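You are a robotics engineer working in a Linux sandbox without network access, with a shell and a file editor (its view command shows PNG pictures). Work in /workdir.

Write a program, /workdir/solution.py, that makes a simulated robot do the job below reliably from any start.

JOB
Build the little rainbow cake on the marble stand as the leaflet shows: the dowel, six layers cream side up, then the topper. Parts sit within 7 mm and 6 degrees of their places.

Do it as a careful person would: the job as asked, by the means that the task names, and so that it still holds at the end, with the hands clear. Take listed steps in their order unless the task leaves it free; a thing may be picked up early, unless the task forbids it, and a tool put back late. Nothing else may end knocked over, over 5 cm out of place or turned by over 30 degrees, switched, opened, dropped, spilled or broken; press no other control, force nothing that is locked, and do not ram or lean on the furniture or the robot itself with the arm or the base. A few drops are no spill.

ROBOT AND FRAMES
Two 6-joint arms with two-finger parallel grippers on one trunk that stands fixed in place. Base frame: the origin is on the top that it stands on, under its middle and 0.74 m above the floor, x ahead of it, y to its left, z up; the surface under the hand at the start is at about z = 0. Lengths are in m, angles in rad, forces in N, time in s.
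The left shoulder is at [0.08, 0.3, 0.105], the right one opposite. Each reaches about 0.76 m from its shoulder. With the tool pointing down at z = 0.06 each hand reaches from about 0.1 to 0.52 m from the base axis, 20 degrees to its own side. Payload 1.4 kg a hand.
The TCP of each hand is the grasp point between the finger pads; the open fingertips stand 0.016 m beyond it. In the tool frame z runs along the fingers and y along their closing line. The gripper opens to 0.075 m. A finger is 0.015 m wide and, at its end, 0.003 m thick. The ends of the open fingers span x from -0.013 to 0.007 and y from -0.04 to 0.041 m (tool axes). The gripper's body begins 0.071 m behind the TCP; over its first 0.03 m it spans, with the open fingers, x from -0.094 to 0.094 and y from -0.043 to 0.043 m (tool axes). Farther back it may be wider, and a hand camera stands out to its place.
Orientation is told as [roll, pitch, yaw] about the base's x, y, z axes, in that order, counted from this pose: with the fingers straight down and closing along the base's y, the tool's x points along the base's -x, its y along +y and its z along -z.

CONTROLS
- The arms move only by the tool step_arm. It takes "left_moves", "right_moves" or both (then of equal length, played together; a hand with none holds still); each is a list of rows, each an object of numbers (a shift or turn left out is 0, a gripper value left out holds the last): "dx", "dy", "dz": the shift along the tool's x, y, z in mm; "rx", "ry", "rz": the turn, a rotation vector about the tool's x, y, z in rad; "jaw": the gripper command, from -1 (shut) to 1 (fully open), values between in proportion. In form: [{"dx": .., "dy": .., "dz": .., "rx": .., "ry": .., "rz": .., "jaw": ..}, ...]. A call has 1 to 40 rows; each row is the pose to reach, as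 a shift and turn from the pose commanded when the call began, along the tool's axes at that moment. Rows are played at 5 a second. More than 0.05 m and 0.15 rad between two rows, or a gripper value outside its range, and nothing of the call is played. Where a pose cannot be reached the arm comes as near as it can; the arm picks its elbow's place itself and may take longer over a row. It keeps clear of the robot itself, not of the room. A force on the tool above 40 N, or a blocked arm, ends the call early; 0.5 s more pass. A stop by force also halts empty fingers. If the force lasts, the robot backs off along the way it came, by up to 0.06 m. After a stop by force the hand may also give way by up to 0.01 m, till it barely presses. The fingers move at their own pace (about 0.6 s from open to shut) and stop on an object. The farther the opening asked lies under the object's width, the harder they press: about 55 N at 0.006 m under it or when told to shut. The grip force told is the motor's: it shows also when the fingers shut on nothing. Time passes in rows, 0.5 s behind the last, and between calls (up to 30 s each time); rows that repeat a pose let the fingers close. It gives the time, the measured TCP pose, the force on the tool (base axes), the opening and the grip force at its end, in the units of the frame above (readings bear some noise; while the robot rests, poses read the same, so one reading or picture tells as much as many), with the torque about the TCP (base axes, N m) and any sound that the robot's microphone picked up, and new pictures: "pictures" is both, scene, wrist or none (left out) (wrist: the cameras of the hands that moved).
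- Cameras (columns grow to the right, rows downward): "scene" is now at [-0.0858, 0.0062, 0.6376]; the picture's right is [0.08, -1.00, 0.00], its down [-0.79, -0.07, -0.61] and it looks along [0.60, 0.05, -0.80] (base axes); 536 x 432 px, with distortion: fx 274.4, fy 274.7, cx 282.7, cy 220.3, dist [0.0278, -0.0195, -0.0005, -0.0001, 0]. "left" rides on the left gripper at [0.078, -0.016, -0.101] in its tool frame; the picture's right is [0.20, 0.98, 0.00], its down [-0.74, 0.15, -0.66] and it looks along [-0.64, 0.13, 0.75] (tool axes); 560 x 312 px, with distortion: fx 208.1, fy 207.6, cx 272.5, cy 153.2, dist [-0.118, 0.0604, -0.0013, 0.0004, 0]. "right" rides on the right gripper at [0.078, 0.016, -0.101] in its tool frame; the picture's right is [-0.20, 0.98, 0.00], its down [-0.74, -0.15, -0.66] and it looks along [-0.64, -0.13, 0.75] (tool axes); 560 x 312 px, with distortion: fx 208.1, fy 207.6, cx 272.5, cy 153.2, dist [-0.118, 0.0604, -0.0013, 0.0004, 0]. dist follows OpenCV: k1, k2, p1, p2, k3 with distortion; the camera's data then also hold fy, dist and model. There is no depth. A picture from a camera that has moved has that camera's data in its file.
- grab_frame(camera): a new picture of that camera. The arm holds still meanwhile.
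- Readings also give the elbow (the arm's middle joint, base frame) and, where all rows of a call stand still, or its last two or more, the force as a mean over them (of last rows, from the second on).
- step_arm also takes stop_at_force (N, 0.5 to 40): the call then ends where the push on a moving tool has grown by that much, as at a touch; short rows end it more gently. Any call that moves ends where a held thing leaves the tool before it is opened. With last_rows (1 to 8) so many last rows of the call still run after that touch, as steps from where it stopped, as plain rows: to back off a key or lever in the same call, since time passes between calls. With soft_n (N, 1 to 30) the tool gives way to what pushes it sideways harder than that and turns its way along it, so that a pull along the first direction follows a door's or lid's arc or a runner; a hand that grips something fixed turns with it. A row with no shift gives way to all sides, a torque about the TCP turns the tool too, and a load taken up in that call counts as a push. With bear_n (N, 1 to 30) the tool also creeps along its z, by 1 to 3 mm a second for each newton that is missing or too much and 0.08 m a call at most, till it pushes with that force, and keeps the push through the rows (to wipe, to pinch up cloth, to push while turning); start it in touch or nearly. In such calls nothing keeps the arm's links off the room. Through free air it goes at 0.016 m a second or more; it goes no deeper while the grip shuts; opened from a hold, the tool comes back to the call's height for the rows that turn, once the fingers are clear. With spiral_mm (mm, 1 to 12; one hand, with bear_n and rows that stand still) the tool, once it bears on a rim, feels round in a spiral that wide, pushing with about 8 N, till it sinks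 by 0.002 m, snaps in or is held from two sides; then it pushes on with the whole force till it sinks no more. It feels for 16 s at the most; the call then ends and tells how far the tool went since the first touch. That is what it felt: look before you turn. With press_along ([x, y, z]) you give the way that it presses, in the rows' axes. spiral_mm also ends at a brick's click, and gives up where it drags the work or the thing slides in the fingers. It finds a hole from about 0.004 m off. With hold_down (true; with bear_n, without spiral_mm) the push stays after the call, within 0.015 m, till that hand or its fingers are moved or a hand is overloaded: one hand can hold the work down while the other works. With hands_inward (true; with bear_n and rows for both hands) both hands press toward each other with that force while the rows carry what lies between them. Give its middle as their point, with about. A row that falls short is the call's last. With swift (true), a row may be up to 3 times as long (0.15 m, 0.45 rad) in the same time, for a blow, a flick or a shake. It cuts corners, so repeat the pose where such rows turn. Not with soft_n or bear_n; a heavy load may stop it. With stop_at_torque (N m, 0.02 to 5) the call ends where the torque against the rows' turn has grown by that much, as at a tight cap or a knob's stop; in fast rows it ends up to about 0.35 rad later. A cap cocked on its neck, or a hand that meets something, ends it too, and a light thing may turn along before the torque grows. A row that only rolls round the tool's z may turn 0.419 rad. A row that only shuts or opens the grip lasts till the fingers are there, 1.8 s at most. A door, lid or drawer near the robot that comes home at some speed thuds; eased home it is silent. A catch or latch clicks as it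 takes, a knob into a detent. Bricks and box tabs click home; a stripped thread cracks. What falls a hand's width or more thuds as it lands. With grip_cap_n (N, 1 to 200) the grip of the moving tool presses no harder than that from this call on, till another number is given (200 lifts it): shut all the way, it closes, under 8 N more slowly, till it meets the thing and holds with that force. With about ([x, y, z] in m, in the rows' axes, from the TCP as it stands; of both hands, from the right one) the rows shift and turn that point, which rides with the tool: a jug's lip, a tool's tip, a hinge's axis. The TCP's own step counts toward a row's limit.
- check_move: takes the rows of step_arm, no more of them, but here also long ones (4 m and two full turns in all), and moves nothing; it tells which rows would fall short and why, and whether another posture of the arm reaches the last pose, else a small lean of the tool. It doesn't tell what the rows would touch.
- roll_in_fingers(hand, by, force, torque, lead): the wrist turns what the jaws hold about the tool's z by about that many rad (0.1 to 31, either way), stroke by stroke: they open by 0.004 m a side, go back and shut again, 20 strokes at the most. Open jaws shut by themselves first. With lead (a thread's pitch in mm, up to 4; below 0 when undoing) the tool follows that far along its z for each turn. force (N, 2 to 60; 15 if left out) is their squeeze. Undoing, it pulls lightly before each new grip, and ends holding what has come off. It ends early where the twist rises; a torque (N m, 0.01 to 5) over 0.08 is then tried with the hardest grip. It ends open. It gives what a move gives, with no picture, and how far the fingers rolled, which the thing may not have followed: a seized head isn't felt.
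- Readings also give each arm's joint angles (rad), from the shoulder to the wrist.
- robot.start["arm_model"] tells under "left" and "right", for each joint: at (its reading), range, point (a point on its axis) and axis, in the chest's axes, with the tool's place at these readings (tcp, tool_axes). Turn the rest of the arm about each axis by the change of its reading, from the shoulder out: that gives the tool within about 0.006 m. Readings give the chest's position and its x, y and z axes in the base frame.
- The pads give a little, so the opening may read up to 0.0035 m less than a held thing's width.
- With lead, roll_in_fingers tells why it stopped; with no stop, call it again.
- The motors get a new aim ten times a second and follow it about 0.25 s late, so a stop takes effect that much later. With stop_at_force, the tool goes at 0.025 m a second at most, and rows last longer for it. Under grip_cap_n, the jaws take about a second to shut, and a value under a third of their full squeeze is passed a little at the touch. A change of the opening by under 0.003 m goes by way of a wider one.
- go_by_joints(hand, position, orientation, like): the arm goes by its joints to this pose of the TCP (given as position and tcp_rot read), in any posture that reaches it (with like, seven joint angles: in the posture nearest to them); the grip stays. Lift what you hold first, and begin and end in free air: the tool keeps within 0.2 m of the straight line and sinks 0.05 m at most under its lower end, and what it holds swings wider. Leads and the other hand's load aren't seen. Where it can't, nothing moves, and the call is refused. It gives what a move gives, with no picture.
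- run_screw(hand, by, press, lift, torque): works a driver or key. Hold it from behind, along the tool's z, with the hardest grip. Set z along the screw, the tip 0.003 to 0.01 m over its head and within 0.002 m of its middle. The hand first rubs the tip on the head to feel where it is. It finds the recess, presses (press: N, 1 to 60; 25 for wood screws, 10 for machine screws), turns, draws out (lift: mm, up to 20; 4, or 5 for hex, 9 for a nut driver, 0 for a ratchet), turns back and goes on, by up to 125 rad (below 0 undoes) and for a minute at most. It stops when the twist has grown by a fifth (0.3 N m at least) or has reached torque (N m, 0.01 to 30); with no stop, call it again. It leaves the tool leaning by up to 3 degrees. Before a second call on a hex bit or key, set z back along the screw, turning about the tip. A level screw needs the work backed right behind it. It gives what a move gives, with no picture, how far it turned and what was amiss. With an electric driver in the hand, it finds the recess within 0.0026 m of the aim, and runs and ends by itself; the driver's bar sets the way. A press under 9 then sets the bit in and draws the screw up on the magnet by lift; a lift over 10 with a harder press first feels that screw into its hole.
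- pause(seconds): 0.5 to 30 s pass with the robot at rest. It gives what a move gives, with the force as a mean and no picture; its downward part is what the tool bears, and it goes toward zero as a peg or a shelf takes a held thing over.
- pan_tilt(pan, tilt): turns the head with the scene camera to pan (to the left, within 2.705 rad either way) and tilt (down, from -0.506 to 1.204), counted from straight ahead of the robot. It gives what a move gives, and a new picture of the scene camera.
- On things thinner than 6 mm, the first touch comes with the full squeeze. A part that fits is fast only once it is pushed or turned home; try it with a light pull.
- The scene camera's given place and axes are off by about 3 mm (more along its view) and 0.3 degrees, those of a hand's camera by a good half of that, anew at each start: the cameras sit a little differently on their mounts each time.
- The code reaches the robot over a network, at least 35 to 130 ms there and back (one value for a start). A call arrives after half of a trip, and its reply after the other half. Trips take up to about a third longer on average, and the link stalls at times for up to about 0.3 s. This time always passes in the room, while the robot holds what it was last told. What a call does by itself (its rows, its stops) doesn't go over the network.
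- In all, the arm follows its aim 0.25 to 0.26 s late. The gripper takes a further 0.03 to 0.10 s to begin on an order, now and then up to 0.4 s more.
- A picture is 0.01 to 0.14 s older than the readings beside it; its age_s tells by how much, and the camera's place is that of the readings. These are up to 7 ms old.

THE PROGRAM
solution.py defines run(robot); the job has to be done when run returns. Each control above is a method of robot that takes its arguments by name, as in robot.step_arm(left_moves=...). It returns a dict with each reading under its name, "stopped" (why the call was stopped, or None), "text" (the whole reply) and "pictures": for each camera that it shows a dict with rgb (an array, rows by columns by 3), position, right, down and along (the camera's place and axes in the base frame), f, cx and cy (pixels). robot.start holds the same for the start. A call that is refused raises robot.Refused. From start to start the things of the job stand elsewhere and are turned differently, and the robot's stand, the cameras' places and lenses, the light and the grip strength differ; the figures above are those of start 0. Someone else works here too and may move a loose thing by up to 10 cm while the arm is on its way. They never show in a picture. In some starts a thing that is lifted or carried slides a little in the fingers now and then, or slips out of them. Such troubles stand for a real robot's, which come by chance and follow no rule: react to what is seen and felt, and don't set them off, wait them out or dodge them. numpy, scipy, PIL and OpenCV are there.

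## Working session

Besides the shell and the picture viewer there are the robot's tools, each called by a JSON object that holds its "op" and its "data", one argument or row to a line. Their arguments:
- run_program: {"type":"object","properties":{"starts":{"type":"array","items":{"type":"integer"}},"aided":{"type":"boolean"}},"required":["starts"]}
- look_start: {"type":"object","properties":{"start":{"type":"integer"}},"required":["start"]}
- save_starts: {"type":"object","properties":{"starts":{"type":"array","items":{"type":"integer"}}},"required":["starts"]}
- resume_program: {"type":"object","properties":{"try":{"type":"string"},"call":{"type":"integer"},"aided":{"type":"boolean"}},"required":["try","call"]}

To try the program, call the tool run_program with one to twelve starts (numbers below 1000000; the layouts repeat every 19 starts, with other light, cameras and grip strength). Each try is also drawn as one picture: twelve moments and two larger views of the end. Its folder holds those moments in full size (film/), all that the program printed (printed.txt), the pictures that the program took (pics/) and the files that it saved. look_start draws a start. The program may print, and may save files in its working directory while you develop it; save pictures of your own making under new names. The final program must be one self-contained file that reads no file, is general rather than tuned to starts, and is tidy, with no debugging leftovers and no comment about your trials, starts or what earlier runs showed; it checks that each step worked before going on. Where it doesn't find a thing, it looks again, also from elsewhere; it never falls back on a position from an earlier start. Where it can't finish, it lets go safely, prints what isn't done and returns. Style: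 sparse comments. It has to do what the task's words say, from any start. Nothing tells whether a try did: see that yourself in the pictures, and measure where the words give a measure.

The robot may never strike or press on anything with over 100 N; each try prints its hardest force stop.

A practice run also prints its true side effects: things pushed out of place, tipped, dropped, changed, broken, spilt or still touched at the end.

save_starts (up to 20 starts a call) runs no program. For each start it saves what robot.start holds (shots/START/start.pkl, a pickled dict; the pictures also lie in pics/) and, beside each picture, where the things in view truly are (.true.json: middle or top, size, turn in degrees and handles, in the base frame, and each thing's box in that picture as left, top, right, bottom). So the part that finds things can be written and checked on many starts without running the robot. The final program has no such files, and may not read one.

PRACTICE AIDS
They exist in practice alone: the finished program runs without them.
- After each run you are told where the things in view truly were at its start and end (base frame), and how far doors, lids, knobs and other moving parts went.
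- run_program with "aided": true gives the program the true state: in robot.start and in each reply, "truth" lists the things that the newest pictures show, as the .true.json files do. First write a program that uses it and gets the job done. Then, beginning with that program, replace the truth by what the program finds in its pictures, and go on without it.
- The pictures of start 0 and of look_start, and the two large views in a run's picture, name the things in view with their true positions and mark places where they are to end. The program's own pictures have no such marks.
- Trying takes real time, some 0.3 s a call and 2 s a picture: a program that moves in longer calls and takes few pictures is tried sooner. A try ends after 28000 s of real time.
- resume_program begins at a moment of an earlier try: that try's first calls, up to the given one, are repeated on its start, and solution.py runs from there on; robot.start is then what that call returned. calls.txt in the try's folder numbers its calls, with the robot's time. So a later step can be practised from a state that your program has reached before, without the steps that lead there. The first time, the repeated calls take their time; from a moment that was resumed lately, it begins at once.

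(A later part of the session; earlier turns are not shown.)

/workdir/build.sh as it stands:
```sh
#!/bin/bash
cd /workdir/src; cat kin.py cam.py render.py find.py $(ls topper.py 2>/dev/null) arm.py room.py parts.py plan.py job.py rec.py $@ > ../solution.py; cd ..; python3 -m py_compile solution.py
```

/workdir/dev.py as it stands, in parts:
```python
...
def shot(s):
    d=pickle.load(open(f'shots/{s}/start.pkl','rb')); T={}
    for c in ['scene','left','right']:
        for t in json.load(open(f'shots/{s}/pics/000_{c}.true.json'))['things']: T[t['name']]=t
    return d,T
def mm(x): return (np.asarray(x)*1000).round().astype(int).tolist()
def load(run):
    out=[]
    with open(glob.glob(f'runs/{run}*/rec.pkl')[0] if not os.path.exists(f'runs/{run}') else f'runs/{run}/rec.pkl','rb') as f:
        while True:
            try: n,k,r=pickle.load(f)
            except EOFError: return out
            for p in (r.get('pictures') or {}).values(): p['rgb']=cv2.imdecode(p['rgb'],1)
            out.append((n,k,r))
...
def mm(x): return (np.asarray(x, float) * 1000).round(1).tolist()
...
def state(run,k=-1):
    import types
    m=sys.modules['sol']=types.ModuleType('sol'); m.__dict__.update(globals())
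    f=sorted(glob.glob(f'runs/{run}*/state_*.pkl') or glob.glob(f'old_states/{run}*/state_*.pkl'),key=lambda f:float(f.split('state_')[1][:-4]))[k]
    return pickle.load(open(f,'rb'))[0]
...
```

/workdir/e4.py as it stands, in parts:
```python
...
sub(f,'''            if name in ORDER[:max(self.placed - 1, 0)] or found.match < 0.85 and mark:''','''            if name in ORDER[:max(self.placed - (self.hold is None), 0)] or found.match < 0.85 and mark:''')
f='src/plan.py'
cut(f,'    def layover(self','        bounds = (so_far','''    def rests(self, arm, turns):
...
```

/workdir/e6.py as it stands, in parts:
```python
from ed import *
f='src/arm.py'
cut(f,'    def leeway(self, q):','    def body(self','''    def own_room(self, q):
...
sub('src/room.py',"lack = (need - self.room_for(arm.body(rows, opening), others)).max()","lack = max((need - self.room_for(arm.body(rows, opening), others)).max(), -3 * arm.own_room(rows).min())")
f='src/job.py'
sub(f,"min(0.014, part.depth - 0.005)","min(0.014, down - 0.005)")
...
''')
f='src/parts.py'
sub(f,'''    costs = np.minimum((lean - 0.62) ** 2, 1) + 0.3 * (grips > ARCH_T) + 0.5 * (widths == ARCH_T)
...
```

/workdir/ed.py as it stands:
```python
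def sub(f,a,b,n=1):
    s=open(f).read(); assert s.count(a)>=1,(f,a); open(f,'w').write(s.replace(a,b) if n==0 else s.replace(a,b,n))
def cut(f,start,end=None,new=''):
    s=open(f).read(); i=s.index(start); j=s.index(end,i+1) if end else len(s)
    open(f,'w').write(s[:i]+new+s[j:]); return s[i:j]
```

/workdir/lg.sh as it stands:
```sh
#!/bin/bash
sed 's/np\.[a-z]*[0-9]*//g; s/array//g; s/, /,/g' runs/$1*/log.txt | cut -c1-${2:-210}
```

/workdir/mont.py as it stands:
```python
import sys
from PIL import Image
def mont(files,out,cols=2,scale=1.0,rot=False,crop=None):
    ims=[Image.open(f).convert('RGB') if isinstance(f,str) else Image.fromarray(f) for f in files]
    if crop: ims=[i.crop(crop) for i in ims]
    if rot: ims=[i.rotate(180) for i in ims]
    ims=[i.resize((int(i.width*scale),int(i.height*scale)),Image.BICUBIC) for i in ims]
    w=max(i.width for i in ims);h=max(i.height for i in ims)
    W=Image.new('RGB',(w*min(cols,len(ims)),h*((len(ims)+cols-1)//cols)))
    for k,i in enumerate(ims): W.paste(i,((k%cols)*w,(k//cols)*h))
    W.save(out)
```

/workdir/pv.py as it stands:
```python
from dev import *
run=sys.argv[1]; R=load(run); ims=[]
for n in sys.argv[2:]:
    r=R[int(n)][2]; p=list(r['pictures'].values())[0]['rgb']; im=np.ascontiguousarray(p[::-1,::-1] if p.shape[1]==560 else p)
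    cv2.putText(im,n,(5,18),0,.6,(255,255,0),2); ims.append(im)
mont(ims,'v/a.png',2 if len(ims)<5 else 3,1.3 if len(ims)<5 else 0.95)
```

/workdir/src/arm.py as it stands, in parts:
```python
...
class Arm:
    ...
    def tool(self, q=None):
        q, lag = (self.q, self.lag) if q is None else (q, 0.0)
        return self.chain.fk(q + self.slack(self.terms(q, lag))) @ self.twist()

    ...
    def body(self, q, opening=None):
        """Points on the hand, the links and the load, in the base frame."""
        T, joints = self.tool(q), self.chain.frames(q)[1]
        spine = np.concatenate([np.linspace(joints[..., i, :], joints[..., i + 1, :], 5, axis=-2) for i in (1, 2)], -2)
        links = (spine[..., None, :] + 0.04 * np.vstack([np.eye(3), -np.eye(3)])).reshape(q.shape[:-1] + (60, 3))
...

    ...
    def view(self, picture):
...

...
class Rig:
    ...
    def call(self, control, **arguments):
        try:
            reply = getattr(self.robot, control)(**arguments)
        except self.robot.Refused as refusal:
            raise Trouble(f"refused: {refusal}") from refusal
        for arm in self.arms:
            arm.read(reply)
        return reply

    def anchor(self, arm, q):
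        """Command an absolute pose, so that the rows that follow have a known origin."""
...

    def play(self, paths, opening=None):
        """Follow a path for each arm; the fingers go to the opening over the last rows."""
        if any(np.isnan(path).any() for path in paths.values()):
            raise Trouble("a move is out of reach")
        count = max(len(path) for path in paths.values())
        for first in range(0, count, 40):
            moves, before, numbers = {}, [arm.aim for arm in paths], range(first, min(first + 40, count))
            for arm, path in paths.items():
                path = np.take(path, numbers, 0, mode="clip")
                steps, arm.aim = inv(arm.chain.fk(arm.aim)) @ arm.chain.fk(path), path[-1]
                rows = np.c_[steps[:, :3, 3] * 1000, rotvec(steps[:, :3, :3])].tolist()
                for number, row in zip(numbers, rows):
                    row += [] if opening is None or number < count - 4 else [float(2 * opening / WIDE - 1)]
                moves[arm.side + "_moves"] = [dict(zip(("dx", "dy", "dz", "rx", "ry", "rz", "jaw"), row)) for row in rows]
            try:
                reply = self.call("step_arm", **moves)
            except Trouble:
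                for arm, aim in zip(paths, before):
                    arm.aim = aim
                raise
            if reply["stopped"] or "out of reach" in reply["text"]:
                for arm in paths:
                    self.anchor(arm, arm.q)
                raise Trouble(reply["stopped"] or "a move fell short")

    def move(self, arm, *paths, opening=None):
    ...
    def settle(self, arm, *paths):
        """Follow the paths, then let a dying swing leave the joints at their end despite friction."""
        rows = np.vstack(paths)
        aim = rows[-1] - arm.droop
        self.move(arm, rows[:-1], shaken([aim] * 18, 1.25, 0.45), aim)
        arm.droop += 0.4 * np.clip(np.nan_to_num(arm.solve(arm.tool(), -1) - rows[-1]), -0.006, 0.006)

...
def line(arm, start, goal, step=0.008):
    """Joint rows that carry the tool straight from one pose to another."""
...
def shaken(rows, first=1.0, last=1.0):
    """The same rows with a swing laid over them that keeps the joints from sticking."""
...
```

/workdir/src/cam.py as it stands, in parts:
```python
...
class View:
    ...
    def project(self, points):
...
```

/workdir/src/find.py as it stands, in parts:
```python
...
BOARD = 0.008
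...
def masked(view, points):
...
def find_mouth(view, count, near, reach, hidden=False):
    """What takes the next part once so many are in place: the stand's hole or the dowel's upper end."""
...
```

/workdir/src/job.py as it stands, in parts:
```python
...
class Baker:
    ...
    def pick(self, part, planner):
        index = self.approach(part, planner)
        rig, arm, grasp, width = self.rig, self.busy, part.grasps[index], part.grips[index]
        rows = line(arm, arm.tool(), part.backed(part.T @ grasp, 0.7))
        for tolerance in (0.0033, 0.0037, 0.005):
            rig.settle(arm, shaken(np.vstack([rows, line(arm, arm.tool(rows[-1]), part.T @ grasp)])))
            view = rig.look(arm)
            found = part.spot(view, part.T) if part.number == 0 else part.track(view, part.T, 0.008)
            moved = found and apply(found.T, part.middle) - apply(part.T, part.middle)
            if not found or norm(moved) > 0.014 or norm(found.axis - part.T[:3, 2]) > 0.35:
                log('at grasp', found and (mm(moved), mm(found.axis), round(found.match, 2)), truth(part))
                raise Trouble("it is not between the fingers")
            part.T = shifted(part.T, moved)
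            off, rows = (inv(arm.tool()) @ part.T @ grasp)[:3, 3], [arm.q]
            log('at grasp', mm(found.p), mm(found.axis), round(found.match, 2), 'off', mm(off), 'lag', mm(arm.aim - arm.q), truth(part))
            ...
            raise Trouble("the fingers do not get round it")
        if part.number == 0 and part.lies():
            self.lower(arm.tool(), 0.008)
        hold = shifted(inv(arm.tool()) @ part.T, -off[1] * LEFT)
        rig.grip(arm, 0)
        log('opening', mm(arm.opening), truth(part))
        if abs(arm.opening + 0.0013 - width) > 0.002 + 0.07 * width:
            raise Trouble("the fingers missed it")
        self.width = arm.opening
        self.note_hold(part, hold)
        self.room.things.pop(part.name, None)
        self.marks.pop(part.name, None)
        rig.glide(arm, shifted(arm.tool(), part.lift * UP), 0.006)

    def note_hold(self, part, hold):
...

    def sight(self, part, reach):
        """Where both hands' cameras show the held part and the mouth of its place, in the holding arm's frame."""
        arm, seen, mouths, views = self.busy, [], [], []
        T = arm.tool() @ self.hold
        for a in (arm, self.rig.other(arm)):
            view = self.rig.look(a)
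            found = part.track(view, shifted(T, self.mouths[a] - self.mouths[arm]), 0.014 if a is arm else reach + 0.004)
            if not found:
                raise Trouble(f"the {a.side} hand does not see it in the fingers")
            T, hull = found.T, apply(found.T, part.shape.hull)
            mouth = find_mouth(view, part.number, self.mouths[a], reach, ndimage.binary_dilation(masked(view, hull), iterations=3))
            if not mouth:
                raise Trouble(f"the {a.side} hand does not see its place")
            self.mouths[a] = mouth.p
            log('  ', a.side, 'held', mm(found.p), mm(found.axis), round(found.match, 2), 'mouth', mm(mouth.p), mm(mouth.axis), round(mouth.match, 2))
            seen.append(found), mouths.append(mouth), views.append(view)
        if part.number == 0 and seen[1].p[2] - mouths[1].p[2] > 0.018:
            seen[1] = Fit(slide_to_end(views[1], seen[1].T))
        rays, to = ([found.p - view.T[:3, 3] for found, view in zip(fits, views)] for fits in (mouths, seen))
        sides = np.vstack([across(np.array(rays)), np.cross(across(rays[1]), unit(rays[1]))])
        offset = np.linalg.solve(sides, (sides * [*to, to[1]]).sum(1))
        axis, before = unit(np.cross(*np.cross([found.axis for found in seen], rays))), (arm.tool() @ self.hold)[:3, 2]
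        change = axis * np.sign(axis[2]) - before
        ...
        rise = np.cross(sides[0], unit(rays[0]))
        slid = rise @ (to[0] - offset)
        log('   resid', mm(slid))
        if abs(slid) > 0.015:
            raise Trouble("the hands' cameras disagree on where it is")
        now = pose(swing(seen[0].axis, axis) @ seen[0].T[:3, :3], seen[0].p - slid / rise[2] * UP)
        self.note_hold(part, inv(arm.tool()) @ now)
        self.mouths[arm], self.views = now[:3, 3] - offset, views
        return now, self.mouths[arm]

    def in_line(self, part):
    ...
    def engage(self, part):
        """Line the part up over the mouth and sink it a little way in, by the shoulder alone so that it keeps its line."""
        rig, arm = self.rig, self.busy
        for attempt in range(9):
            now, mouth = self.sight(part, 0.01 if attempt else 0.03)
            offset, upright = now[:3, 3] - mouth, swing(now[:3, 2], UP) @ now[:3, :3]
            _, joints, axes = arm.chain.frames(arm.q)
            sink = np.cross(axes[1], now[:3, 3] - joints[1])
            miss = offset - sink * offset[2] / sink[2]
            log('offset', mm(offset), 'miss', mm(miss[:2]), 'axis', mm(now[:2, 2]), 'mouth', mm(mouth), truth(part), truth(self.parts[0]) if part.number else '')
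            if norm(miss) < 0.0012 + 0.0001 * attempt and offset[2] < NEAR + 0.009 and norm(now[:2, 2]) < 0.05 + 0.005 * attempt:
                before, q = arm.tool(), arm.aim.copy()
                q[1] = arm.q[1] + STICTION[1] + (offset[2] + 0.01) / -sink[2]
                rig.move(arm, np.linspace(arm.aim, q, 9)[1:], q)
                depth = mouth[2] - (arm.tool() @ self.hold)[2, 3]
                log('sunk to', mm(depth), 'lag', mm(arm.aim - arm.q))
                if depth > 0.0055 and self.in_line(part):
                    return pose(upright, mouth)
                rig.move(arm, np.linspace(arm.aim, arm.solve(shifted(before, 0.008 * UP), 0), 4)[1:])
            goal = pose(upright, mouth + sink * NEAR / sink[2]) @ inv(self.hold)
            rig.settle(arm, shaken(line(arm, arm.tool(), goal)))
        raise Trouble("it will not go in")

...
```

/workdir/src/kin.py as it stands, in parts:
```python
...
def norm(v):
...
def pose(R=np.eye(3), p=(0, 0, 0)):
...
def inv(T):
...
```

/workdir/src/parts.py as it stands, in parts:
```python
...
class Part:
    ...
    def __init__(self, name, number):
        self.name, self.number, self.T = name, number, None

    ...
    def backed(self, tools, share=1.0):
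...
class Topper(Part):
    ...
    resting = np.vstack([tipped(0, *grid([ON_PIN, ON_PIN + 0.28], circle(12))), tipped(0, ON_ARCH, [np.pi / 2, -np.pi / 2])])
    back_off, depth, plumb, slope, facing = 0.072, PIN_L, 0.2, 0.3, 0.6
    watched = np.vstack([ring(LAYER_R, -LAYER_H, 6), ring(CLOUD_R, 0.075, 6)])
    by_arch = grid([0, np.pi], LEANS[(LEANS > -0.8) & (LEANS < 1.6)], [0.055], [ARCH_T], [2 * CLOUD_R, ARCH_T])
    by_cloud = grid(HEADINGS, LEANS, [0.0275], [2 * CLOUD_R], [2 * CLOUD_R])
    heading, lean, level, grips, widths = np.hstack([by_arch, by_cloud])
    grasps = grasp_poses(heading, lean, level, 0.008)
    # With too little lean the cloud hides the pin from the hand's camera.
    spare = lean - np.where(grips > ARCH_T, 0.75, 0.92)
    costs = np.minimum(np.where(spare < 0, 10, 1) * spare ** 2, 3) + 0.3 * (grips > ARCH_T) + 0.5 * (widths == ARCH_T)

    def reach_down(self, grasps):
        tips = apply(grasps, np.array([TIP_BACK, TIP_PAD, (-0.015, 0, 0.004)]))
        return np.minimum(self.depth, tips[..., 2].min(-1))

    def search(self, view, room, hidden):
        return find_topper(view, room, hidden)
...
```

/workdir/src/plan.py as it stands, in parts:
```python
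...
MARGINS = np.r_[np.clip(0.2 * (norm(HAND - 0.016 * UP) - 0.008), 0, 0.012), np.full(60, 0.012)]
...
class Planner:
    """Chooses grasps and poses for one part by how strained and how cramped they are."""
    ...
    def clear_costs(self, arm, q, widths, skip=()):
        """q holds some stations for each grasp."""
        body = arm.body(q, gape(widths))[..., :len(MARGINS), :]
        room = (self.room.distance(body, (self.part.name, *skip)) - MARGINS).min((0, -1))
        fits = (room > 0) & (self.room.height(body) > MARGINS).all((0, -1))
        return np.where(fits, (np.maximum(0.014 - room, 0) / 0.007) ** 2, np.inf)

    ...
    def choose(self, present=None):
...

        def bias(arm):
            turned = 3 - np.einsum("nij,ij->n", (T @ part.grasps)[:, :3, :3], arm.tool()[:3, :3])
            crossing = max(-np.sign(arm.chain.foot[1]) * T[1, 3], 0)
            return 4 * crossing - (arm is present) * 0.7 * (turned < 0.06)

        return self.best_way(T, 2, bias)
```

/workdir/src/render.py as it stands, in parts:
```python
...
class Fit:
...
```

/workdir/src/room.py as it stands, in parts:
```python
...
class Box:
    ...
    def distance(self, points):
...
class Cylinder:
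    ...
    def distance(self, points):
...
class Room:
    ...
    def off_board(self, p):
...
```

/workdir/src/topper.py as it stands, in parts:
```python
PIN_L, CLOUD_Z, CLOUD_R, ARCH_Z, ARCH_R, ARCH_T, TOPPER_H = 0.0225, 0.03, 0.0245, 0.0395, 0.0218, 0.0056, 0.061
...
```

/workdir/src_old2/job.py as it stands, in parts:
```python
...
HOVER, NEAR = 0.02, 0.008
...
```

```bash
cd /workdir && python3 - <<'E'
from ed import *
sub('src/arm.py','''                for arm in paths:
                    self.anchor(arm, arm.q)
''','''                for arm in self.arms:
                    self.anchor(arm, arm.q)
''')
sub('src/arm.py','''        self.move(arm, rows[:-1], shaken([aim] * 18, 1.25, 0.45), aim)''','''        self.move(arm, rows[:-1] - arm.droop, shaken([aim] * 18, 1.25, 0.45), aim)''')
sub('src/job.py','''        rows = line(arm, arm.tool(), part.backed(part.T @ grasp, 0.7))
        for tolerance in (0.0033, 0.0037, 0.005):
            rig.settle(arm, shaken(np.vstack([rows, line(arm, arm.tool(rows[-1]), part.T @ grasp)])))
''','''        far, near = (part.backed(part.T @ grasp, share) for share in (0.7, 0.17))
        rows = np.vstack([line(arm, arm.tool(), far), line(arm, far, near)])
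        for tolerance in (0.0033, 0.0037, 0.005):
            rig.settle(arm, shaken(np.vstack([rows, line(arm, arm.tool(rows[-1]), part.T @ grasp, 0.0025)])))
''')
sub('src/job.py','''    def sight(self, part, reach):
        """Where both hands' cameras show the held part and the mouth of its place, in the holding arm's frame."""
''','''    def sight(self, part, reach, first):
        """Where both hands' cameras show the held part and the mouth of its place, in the holding arm's frame.

        At first the mouth may lie outside the holding hand's picture; the third result tells whether both saw it.
        """
''')
sub('src/job.py','''            mouth = find_mouth(view, part.number, self.mouths[a], reach, ndimage.binary_dilation(masked(view, hull), iterations=3))
            if not mouth:
''','''            mouth = find_mouth(view, part.number, self.mouths[a], reach, ndimage.binary_dilation(masked(view, hull), iterations=3))
            if first and a is arm and not (mouth and view.project(mouth.p)[1] > 8):
                mouth = Fit(pose(p=self.mouths[a]))
            if not mouth:
''')
sub('src/job.py','''        return now, self.mouths[arm]
''','''        return now, self.mouths[arm], mouths[0].match > 0
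''')
sub('src/job.py','''        rig, arm = self.rig, self.busy
        for attempt in range(9):
            now, mouth = self.sight(part, 0.01 if attempt else 0.03)
''','''        rig, arm, sure = self.rig, self.busy, False
        for attempt in range(9):
            now, mouth, sure = self.sight(part, 0.01 if sure else 0.03, attempt == 0)
''')
sub('src/job.py','''            if norm(miss) < 0.0012 + 0.0001 * attempt and offset[2] < NEAR + 0.009 and norm(now[:2, 2]) < 0.05 + 0.005 * attempt:
''','''            level = norm(now[:2, 2]) < 0.05 + 0.005 * attempt
            if sure and level and norm(miss) < 0.0012 + 0.0001 * attempt and offset[2] < NEAR + 0.009:
''')
sub('src/parts.py','np.where(grips > ARCH_T, 0.75, 0.92)','np.where(grips > ARCH_T, 0.75, 0.87)')
E
grep -n "class Fit" -A10 src/*.py; sed -n 292,318p src/find.py; cat stash.sh
```

```text
src/render.py:156:class Fit:
src/render.py-157-    def __init__(self, T, match=0.0, colours=None):
src/render.py-158-        self.T, self.match, self.colours = T, match, colours or {}
src/render.py-159-        self.p, self.axis = T[:3, 3], T[:3, 2]
src/render.py-160-
src/render.py-161-
src/render.py-162-def best_of(fits, least=-np.inf):
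src/render.py-163-    return max((found for found in fits if found and found.match > least), key=lambda found: found.match, default=None)
src/render.py-164-
src/render.py-165-
src/render.py-166-def fit(view, shape, T, strides, loose, hidden=False, locked=(0, 0, 0)):
def find_socket(view, near, reach, hidden):
    """A dark spot that has the stand's edge round it."""
    ray, steps = unit(near - view.T[:3, 3]), np.arange(-reach, reach, 0.0005)
    places = near + along(across(ray), steps) + along(np.cross(across(ray), ray), steps)[:, None]
    rim, hole = (np.log(sample(view, places[:, :, None] + ring(k * HOLE_R, 0, 12)) + 10) for k in (1.45, 0.4))
    dark = np.sort(rim.min(-1))[..., :8].mean(-1) - hole.max(-1).mean(-1) - sample(view, places, view.robot * 1.0)
    peaks = (dark == ndimage.maximum_filter(dark, 9)) & (dark > 0.1)
    best = best_of([Fit(pose(p=p), min(depth, 0.5) / 2 + edge.match) for p, depth in zip(places[peaks], dark[peaks])
                    for edge in seek(view, STAND, pose(p=p), 0.002, hidden)], 0.2)
    return best and fit(view, STAND_HOLE, best.T, (1,), ([0.003, 0.003, 1e-4], 1e-3), hidden)


def fit_top(view, shape, top, loose, hidden):
    """Move the dowel's upper end, across the line of sight only, to where the picture shows it."""
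    found, eye = fit(view, shape, pose(p=top), (1,), (loose, 1e-3), hidden), view.T[:3, 3]
    return eye + unit(found.p - eye) * norm(top - eye) if found.match > 0.3 else top


def find_bare_top(view, near, reach, hidden):
    guess = best_of(seek(view, SPIKED_STAND, pose(p=near - POLE * UP), reach, hidden), 0.06)
    if guess:
        top = guess.p + POLE * UP
        if not sample(view, top[None], (view.robot | hidden) * 1.0):
            return Fit(pose(p=fit_top(view, BARE_TOP, top, 0.002, hidden)), guess.match)
        return Fit(pose(p=near if norm(top - near) < 0.006 else top), guess.match)


#!/bin/bash
# move all states away except those of the runs named
for f in runs/*/state_*.pkl; do d=$(basename $(dirname $f)); mkdir -p old_states/$d; mv $f old_states/$d/; done 2>/dev/null
for r in "$@"; do for d in old_states/$r*; do cp $d/*.pkl runs/$(basename $d)/; done; done
```

```bash
cd /workdir && python3 - <<'E'
from ed import *
sub('src/job.py','arm, seen, mouths, views = self.busy, [], [], []','arm, seen, mouths, views, sure = self.busy, [], [], [], True')
sub('src/job.py','                mouth = Fit(pose(p=self.mouths[a]))','                mouth, sure = Fit(pose(p=self.mouths[a])), False')
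sub('src/job.py','self.mouths[arm], mouths[0].match > 0','self.mouths[arm], sure')
E
cat > src/exp_one.py <<'E'

def _one(self):
    part = self.parts[self.placed]
    self.pick(part, Planner(self.room, part, self.mouth()))
Baker.build = _one
E
./stash.sh 023_start38; ./build.sh exp_one.py
```

```text
(no output)
```

{"op": "resume_program", "data": {
  "try": "023_start38",
  "call": 63,
  "aided": true
}}

```text
start 38: the program ran to its end; ended at 154 s after 9 calls; force stops 0; side effects: cake board is still touched; picture: runs/024_start38/film.png
truly, at the start (base frame, m): marble cake stand middle [0.294, 0.041, 0.025], turned -100.0 degrees; cake dowel middle [0.446, -0.109, 0.074], turned -91.0 degrees; purple sponge layer middle [0.266, 0.219, 0.017], turned 156.0 degrees; blue sponge layer middle [0.135, -0.118, 0.008], turned -152.0 degrees; green sponge layer middle [0.439, 0.355, 0.017], turned 75.0 degrees; yellow sponge layer middle [0.304, -0.122, 0.016], turned -165.0 degrees; orange sponge layer middle [0.251, 0.313, 0.017], turned 102.0 degrees; red sponge layer middle [0.401, 0.182, 0.016], turned -159.0 degrees; rainbow topper middle [0.521, 0.034, 0.023], turned 151.0 degrees; pink sponge layer middle [0.344, -0.207, 0.016], turned -91.0 degrees; dowel rest middle [0.445, -0.139, 0.023], turned -91.0 degrees; brown sponge layer middle [0.249, -0.206, 0.016], turned -91.0 degrees; rainbow cake leaflet middle [0.616, 0.31, 0.133], turned -90.0 degrees; grey backdrop board middle [0.338, 0.063, 0.004], turned -91.0 degrees; tea towel middle [0.285, 0.547, 0.021], its own corners [[0.403, 0.566, 0.001], [0.276, 0.62, 0.001], [0.217, 0.479, 0.001], [0.244, 0.436, 0.001]], 22% lying open
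truly, at the end (base frame, m): marble cake stand middle [0.294, 0.041, 0.025], turned -100.0 degrees; cake dowel middle [0.294, 0.041, 0.078], turned -72.0 degrees; blue sponge layer middle [0.135, -0.118, 0.008], turned -152.0 degrees; yellow sponge layer middle [0.304, -0.122, 0.016], turned -165.0 degrees; orange sponge layer middle [0.252, 0.313, 0.017], turned 102.0 degrees; red sponge layer middle [0.401, 0.182, 0.017], turned -159.0 degrees; rainbow topper middle [0.521, 0.034, 0.023], turned 151.0 degrees; brown sponge layer middle [0.249, -0.206, 0.016], turned -91.0 degrees; pink sponge layer middle [0.344, -0.207, 0.016], turned -91.0 degrees; grey backdrop board middle [0.338, 0.063, 0.004], turned -91.0 degrees; dowel rest middle [0.445, -0.138, 0.023], turned -91.0 degrees
Traceback (most recent call last):
  File "solution.py", line 2101, in run
    if robot.start['t'] > 1: resumed(Recorder(robot)).build()
                             ~~~~~~~~~~~~~~~~~~~~~~~~~~~~~~^^
  File "solution.py", line 2131, in _one
    self.pick(part, Planner(self.room, part, self.mouth()))
    ~~~~~~~~~^^^^^^^^^^^^^^^^^^^^^^^^^^^^^^^^^^^^^^^^^^^^^^
  File "solution.py", line 1816, in pick
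    raise Trouble("the fingers do not get round it")
sol.Trouble: the fingers do not get round it
```

```bash
cd /workdir; ./lg.sh 024
```

```text
[0 126s] resume /workdir/runs/023_start38/state_125.6.pkl
[0 126s] choose blue left 0.49 lean 0.58 width [75.0,56.0] q [1.4109 0.2482 1.9852 0.2745 1.4893 0.    ]
[3 134s] spot ([138.3,-130.7,2.3],[-6.8,40.1,999.2],(0.92)) was [135.5,-115.9,-0.9] ('TRUE',[135,-118,8],0,-152.0)
[3 134s] choose blue left -0.17 lean 0.68 width [75.0,56.0] q [ 1.3923  0.2254  2.063   0.1054  1.4281 -0.0694]
[5 142s] at grasp [132.5,-125.9,-0.3] [-2.7,52.0,998.6] 0.82 off [6.2,-2.9,3.2] lag [-1.6,6.0,1.4,-2.1,-3.0,4.4] ('TRUE',[135,-118,8],0,-152.0)
[7 148s] at grasp [132.3,-126.8,0.8] [-5.1,57.8,998.3] 0.82 off [6.2,-3.2,2.9] lag [0.0,10.4,-1.1,5.4,-7.1,4.1] ('TRUE',[135,-118,8],0,-152.0)
[9 154s] at grasp [132.6,-127.1,0.7] [-5.8,58.3,998.3] 0.82 off [6.6,-3.0,2.6] lag [0.2,9.1,1.2,6.1,-12.1,3.7] ('TRUE',[135,-118,8],0,-152.0)
[9 154s] Traceback (most recent call last):
  File "solution.py",line 2101,in run
    if robot.start['t'] > 1: resumed(Recorder(robot)).build()
                             ~~~~~~~~~~~~~~~~~~~~~~~~~~~~~~^^
  File "solution.py",line 2131,in _one
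    self.pick(part,Planner(self.room,part,self.mouth()))
    ~~~~~~~~~^^^^^^^^^^^^^^^^^^^^^^^^^^^^^^^^^^^^^^^^^^^^^^
  File "solution.py",line 1816,in pick
    raise Trouble("the fingers do not get round it")
sol.Trouble: the fingers do not get round it

[9 154s] real 122 cpu 3
```

```bash
cd /workdir && ls runs/024_start38 runs/024_start38/film; python3 - <<'E'
from dev import *
R=load('024_start38'); p=list(R[9][2]['pictures'].values())[0]['rgb'][::-1,::-1]
f=sorted(glob.glob('runs/024_start38/film/*'))
ims=[np.ascontiguousarray(p)]+[cv2.imread(x)[...,::-1] for x in f[-1:]]
print([i.shape for i in ims])
E
```

```text
runs/024_start38:
calls.txt
film
film.png
log.txt
pics
printed.txt
rec.pkl
solution.py

runs/024_start38/film:
00_0s.png
01_21s.png
02_43s.png
03_49s.png
04_63s.png
05_74s.png
06_89s.png
07_103s.png
08_115s.png
09_122s.png
10_142s.png
11_154s.png
[(312, 560, 3), (400, 640, 3)]
```

View /workdir/runs/024_start38/film.png

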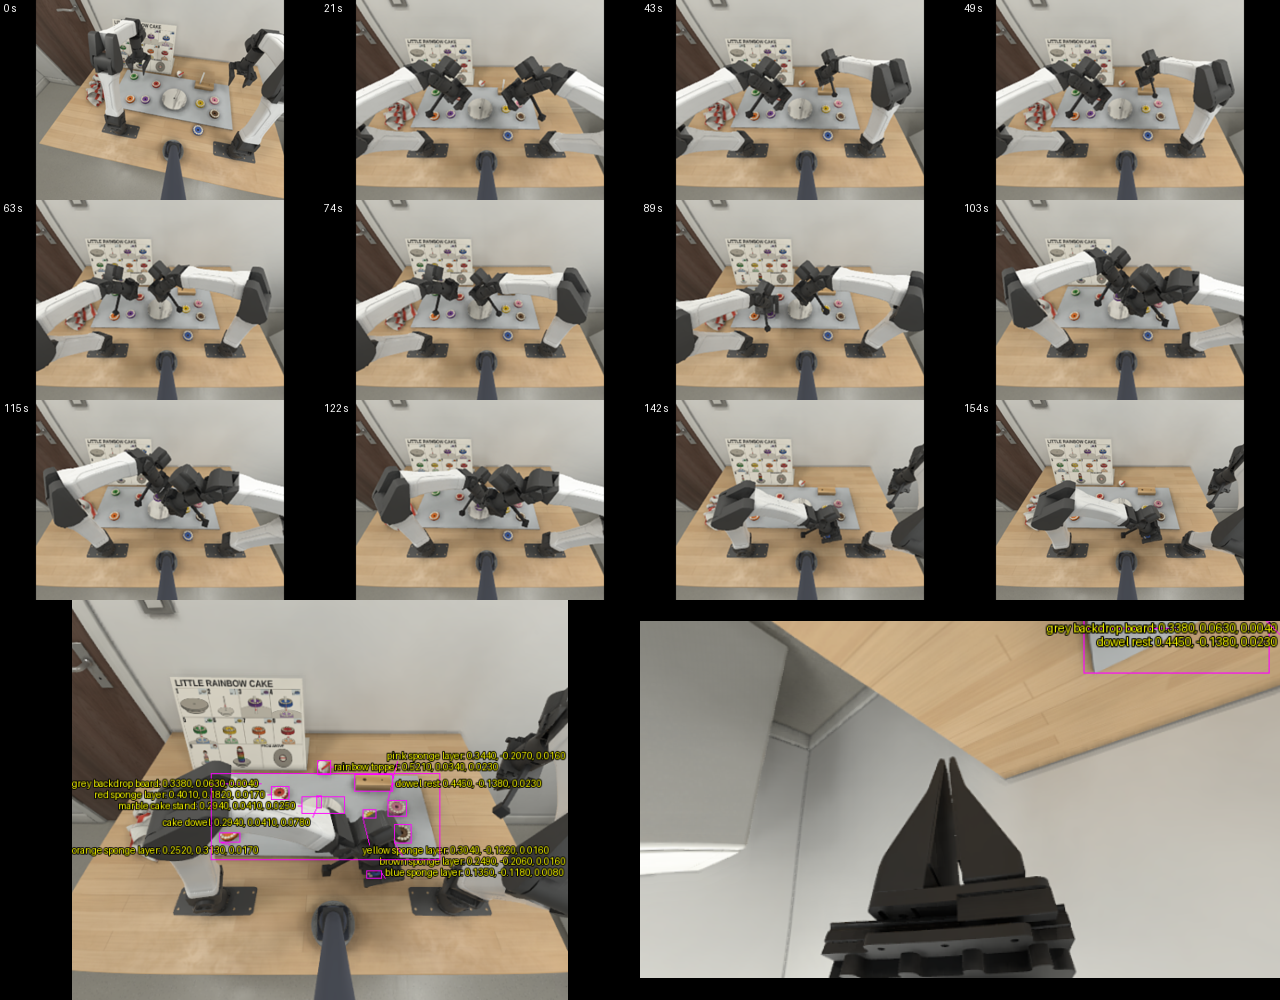

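```bash
cd /workdir && python3 pv.py 024_start38 5 9; grep -n "BOARD_HALF =\|BOARD,\|BOARD =" src/*.py | head -3; python3 - <<'E'
from dev import *
b=state('023_start38',1); print(mm(inv(b.room.board.back)[:3,3]),inv(b.room.board.back)[:2,0], b.room.board.half, mm(b.room.off_board(np.array([.135,-.118,0]))))
d,T=shot(0); print(T['grey backdrop board'])
E
```

```text
src/find.py:10:BOARD = 0.008
[340.0, 67.5, 4.0] [0.0262 0.9997] [0.37  0.16  0.004] 40.1
{'name': 'grey backdrop board', 'centre': [0.338, 0.063, 0.004], 'size': [0.74, 0.32, 0.008], 'yaw': -91.0, 'tilt': 0, 'foot_top_z': [0.0, 0.009], 'box': [231, -103, 732, 144]}
```

View /workdir/v/a.png

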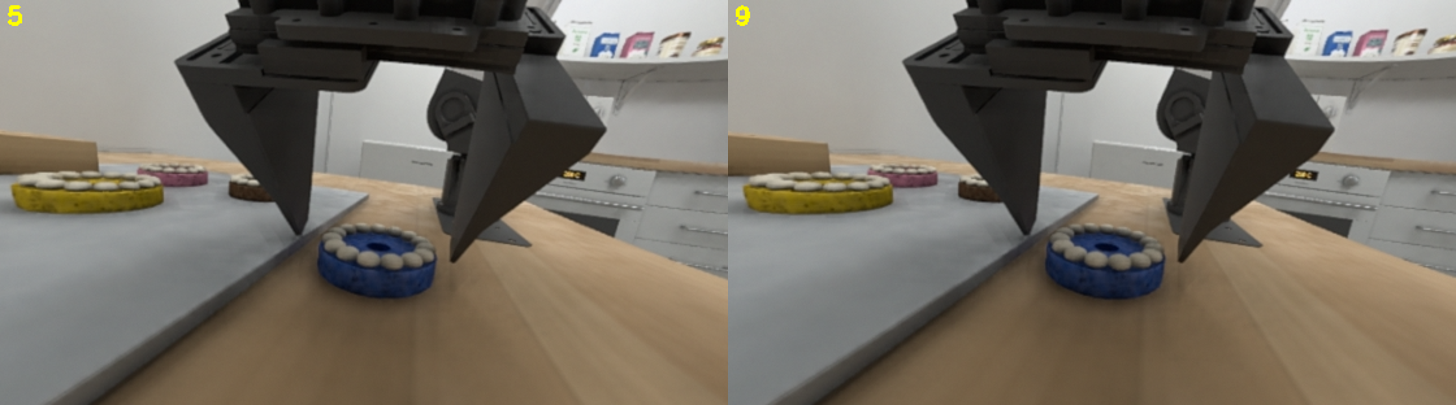

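```bash
cd /workdir && python3 - <<'E'
from ed import *
sub('src/plan.py','''        room = (self.room.distance(body, (self.part.name, *skip)) - MARGINS).min((0, -1))
''','''        edge = np.where(body[..., 2] < BOARD, self.room.off_board(body), np.inf)
        room = (np.minimum(self.room.distance(body, (self.part.name, *skip)), edge) - MARGINS).min((0, -1))
''')
sub('src/plan.py','''        def bias(arm):
            turned = 3 - np.einsum("nij,ij->n", (T @ part.grasps)[:, :3, :3], arm.tool()[:3, :3])
            crossing = max(-np.sign(arm.chain.foot[1]) * T[1, 3], 0)
            return 4 * crossing - (arm is present) * 0.7 * (turned < 0.06)
''','''        def within(angle, tool):
            return np.einsum("nij,ij->n", (T @ part.grasps)[:, :3, :3], tool[:3, :3]) > 1 + 2 * np.cos(angle)

        def bias(arm):
            crossing = max(-np.sign(arm.chain.foot[1]) * T[1, 3], 0)
            return 4 * crossing + sum(within(0.45, tool) for tool in part.missed) - (arm is present) * 0.7 * within(0.245, arm.tool())
''')
sub('src/parts.py','self.name, self.number, self.T = name, number, None','self.name, self.number, self.T, self.missed = name, number, None, []')
sub('src/job.py','''        far, near = (part.backed''','''        part.missed.append(part.T @ grasp)
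        far, near = (part.backed''')
sub('src/job.py','''        self.width = arm.opening
        self.note_hold(part, hold)''','''        self.width, part.missed = arm.opening, []
        self.note_hold(part, hold)''')
E
./stash.sh; ./build.sh; (python3 t47.py 0 > o0.txt 2>&1 &) ; python3 t47.py 1 > o1.txt 2>&1; sleep 3; cat o0.txt o1.txt | grep -E "LAY|None|inf|^0|^5|^1 |Err"; python3 t24.py | cut -c1-60 | tail -22
```

```text
0 ['l1.1/0.47', 'r0.7/0.47', 'l0.0/0.68', 'r0.2/0.47', 'l0.7/0.37', 'l0.0/0.58'] 0.3
1 ['l0.7/0.47', 'l0.2/0.58', 'l1.0/0.37', 'r0.1/0.58', 'l0.0/0.58', 'l0.6/0.37'] 0.4
5 ['l1.2/0.47', 'l0.2/0.47', 'l0.0/0.58', 'l0.4/0.58', 'r0.1/0.47', 'l0.1/0.58'] 0.4
0 44 to 60 3.8 ('right', 49.0, 75, [510.4, 15.7, 0.5], array
0 44 to 120 3.2 ('left', 5.6, 15, [380.0, 199.2, 8.3], array
0 44 to -180 1.4 ('left', 5.6, 39, [542.2, 34.0, 0.5], array
0 44 to -120 3.4 ('right', 5.6, 15, [380.0, -400.8, 0.3], ar
0 44 to -60 1.9 ('left', 49.0, 69, [510.4, 52.3, 0.5], array
1 0 to 0 0.3 ('right', 49.0, 51, [478.2, 18.7, 8.0], array([
2 0 to 0 0.4 ('right', 49.0, 45, [390.4, -149.4, 8.0], array
4 44 to -100 3.6 ('right', 5.6, 15, [229.6, -162.0, 8.3], ar
6 44 to 20 0.8 ('right', 49.0, 63, [506.4, -92.1, 0.3], arra
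9 44 to 40 1.4 ('right', 49.0, 63, [529.5, -112.7, 0.5], arr
10 44 to -60 3.9 ('right', 49.0, 27, [498.7, -106.3, 3.6], a
11 125 to 0 6.0 ('right', 49.0, 135, [380.0, -355.1, 45.1], 
11 125 to 60 6.3 ('right', 49.0, 141, [380.0, -355.1, 45.1],
11 125 to 120 4.4 ('right', 49.0, -105, [367.0, -402.5, 17.6
11 125 to -180 4.1 ('right', 49.0, -99, [367.0, -402.5, 17.6
11 125 to -120 4.4 ('right', 49.0, -105, [367.0, -402.5, 17.
11 125 to -60 4.7 ('right', 49.0, 105, [354.0, -380.0, 17.6]
12 44 to 120 4.2 ('right', 49.0, -39, [182.0, 10.4, 8.5], ar
14 123 to 0 6.3 ('right', 49.0, 141, [235.1, -200.0, 45.1], 
15 44 to -80 1.8 ('right', 49.0, 51, [451.2, -287.7, 8.3], a
16 44 to -20 1.0 ('right', 49.0, 57, [543.0, -159.6, 0.5], a
17 28 to -180 1.6 ('right', 49.0, 33, [503.9, -128.4, 0.1], 
```

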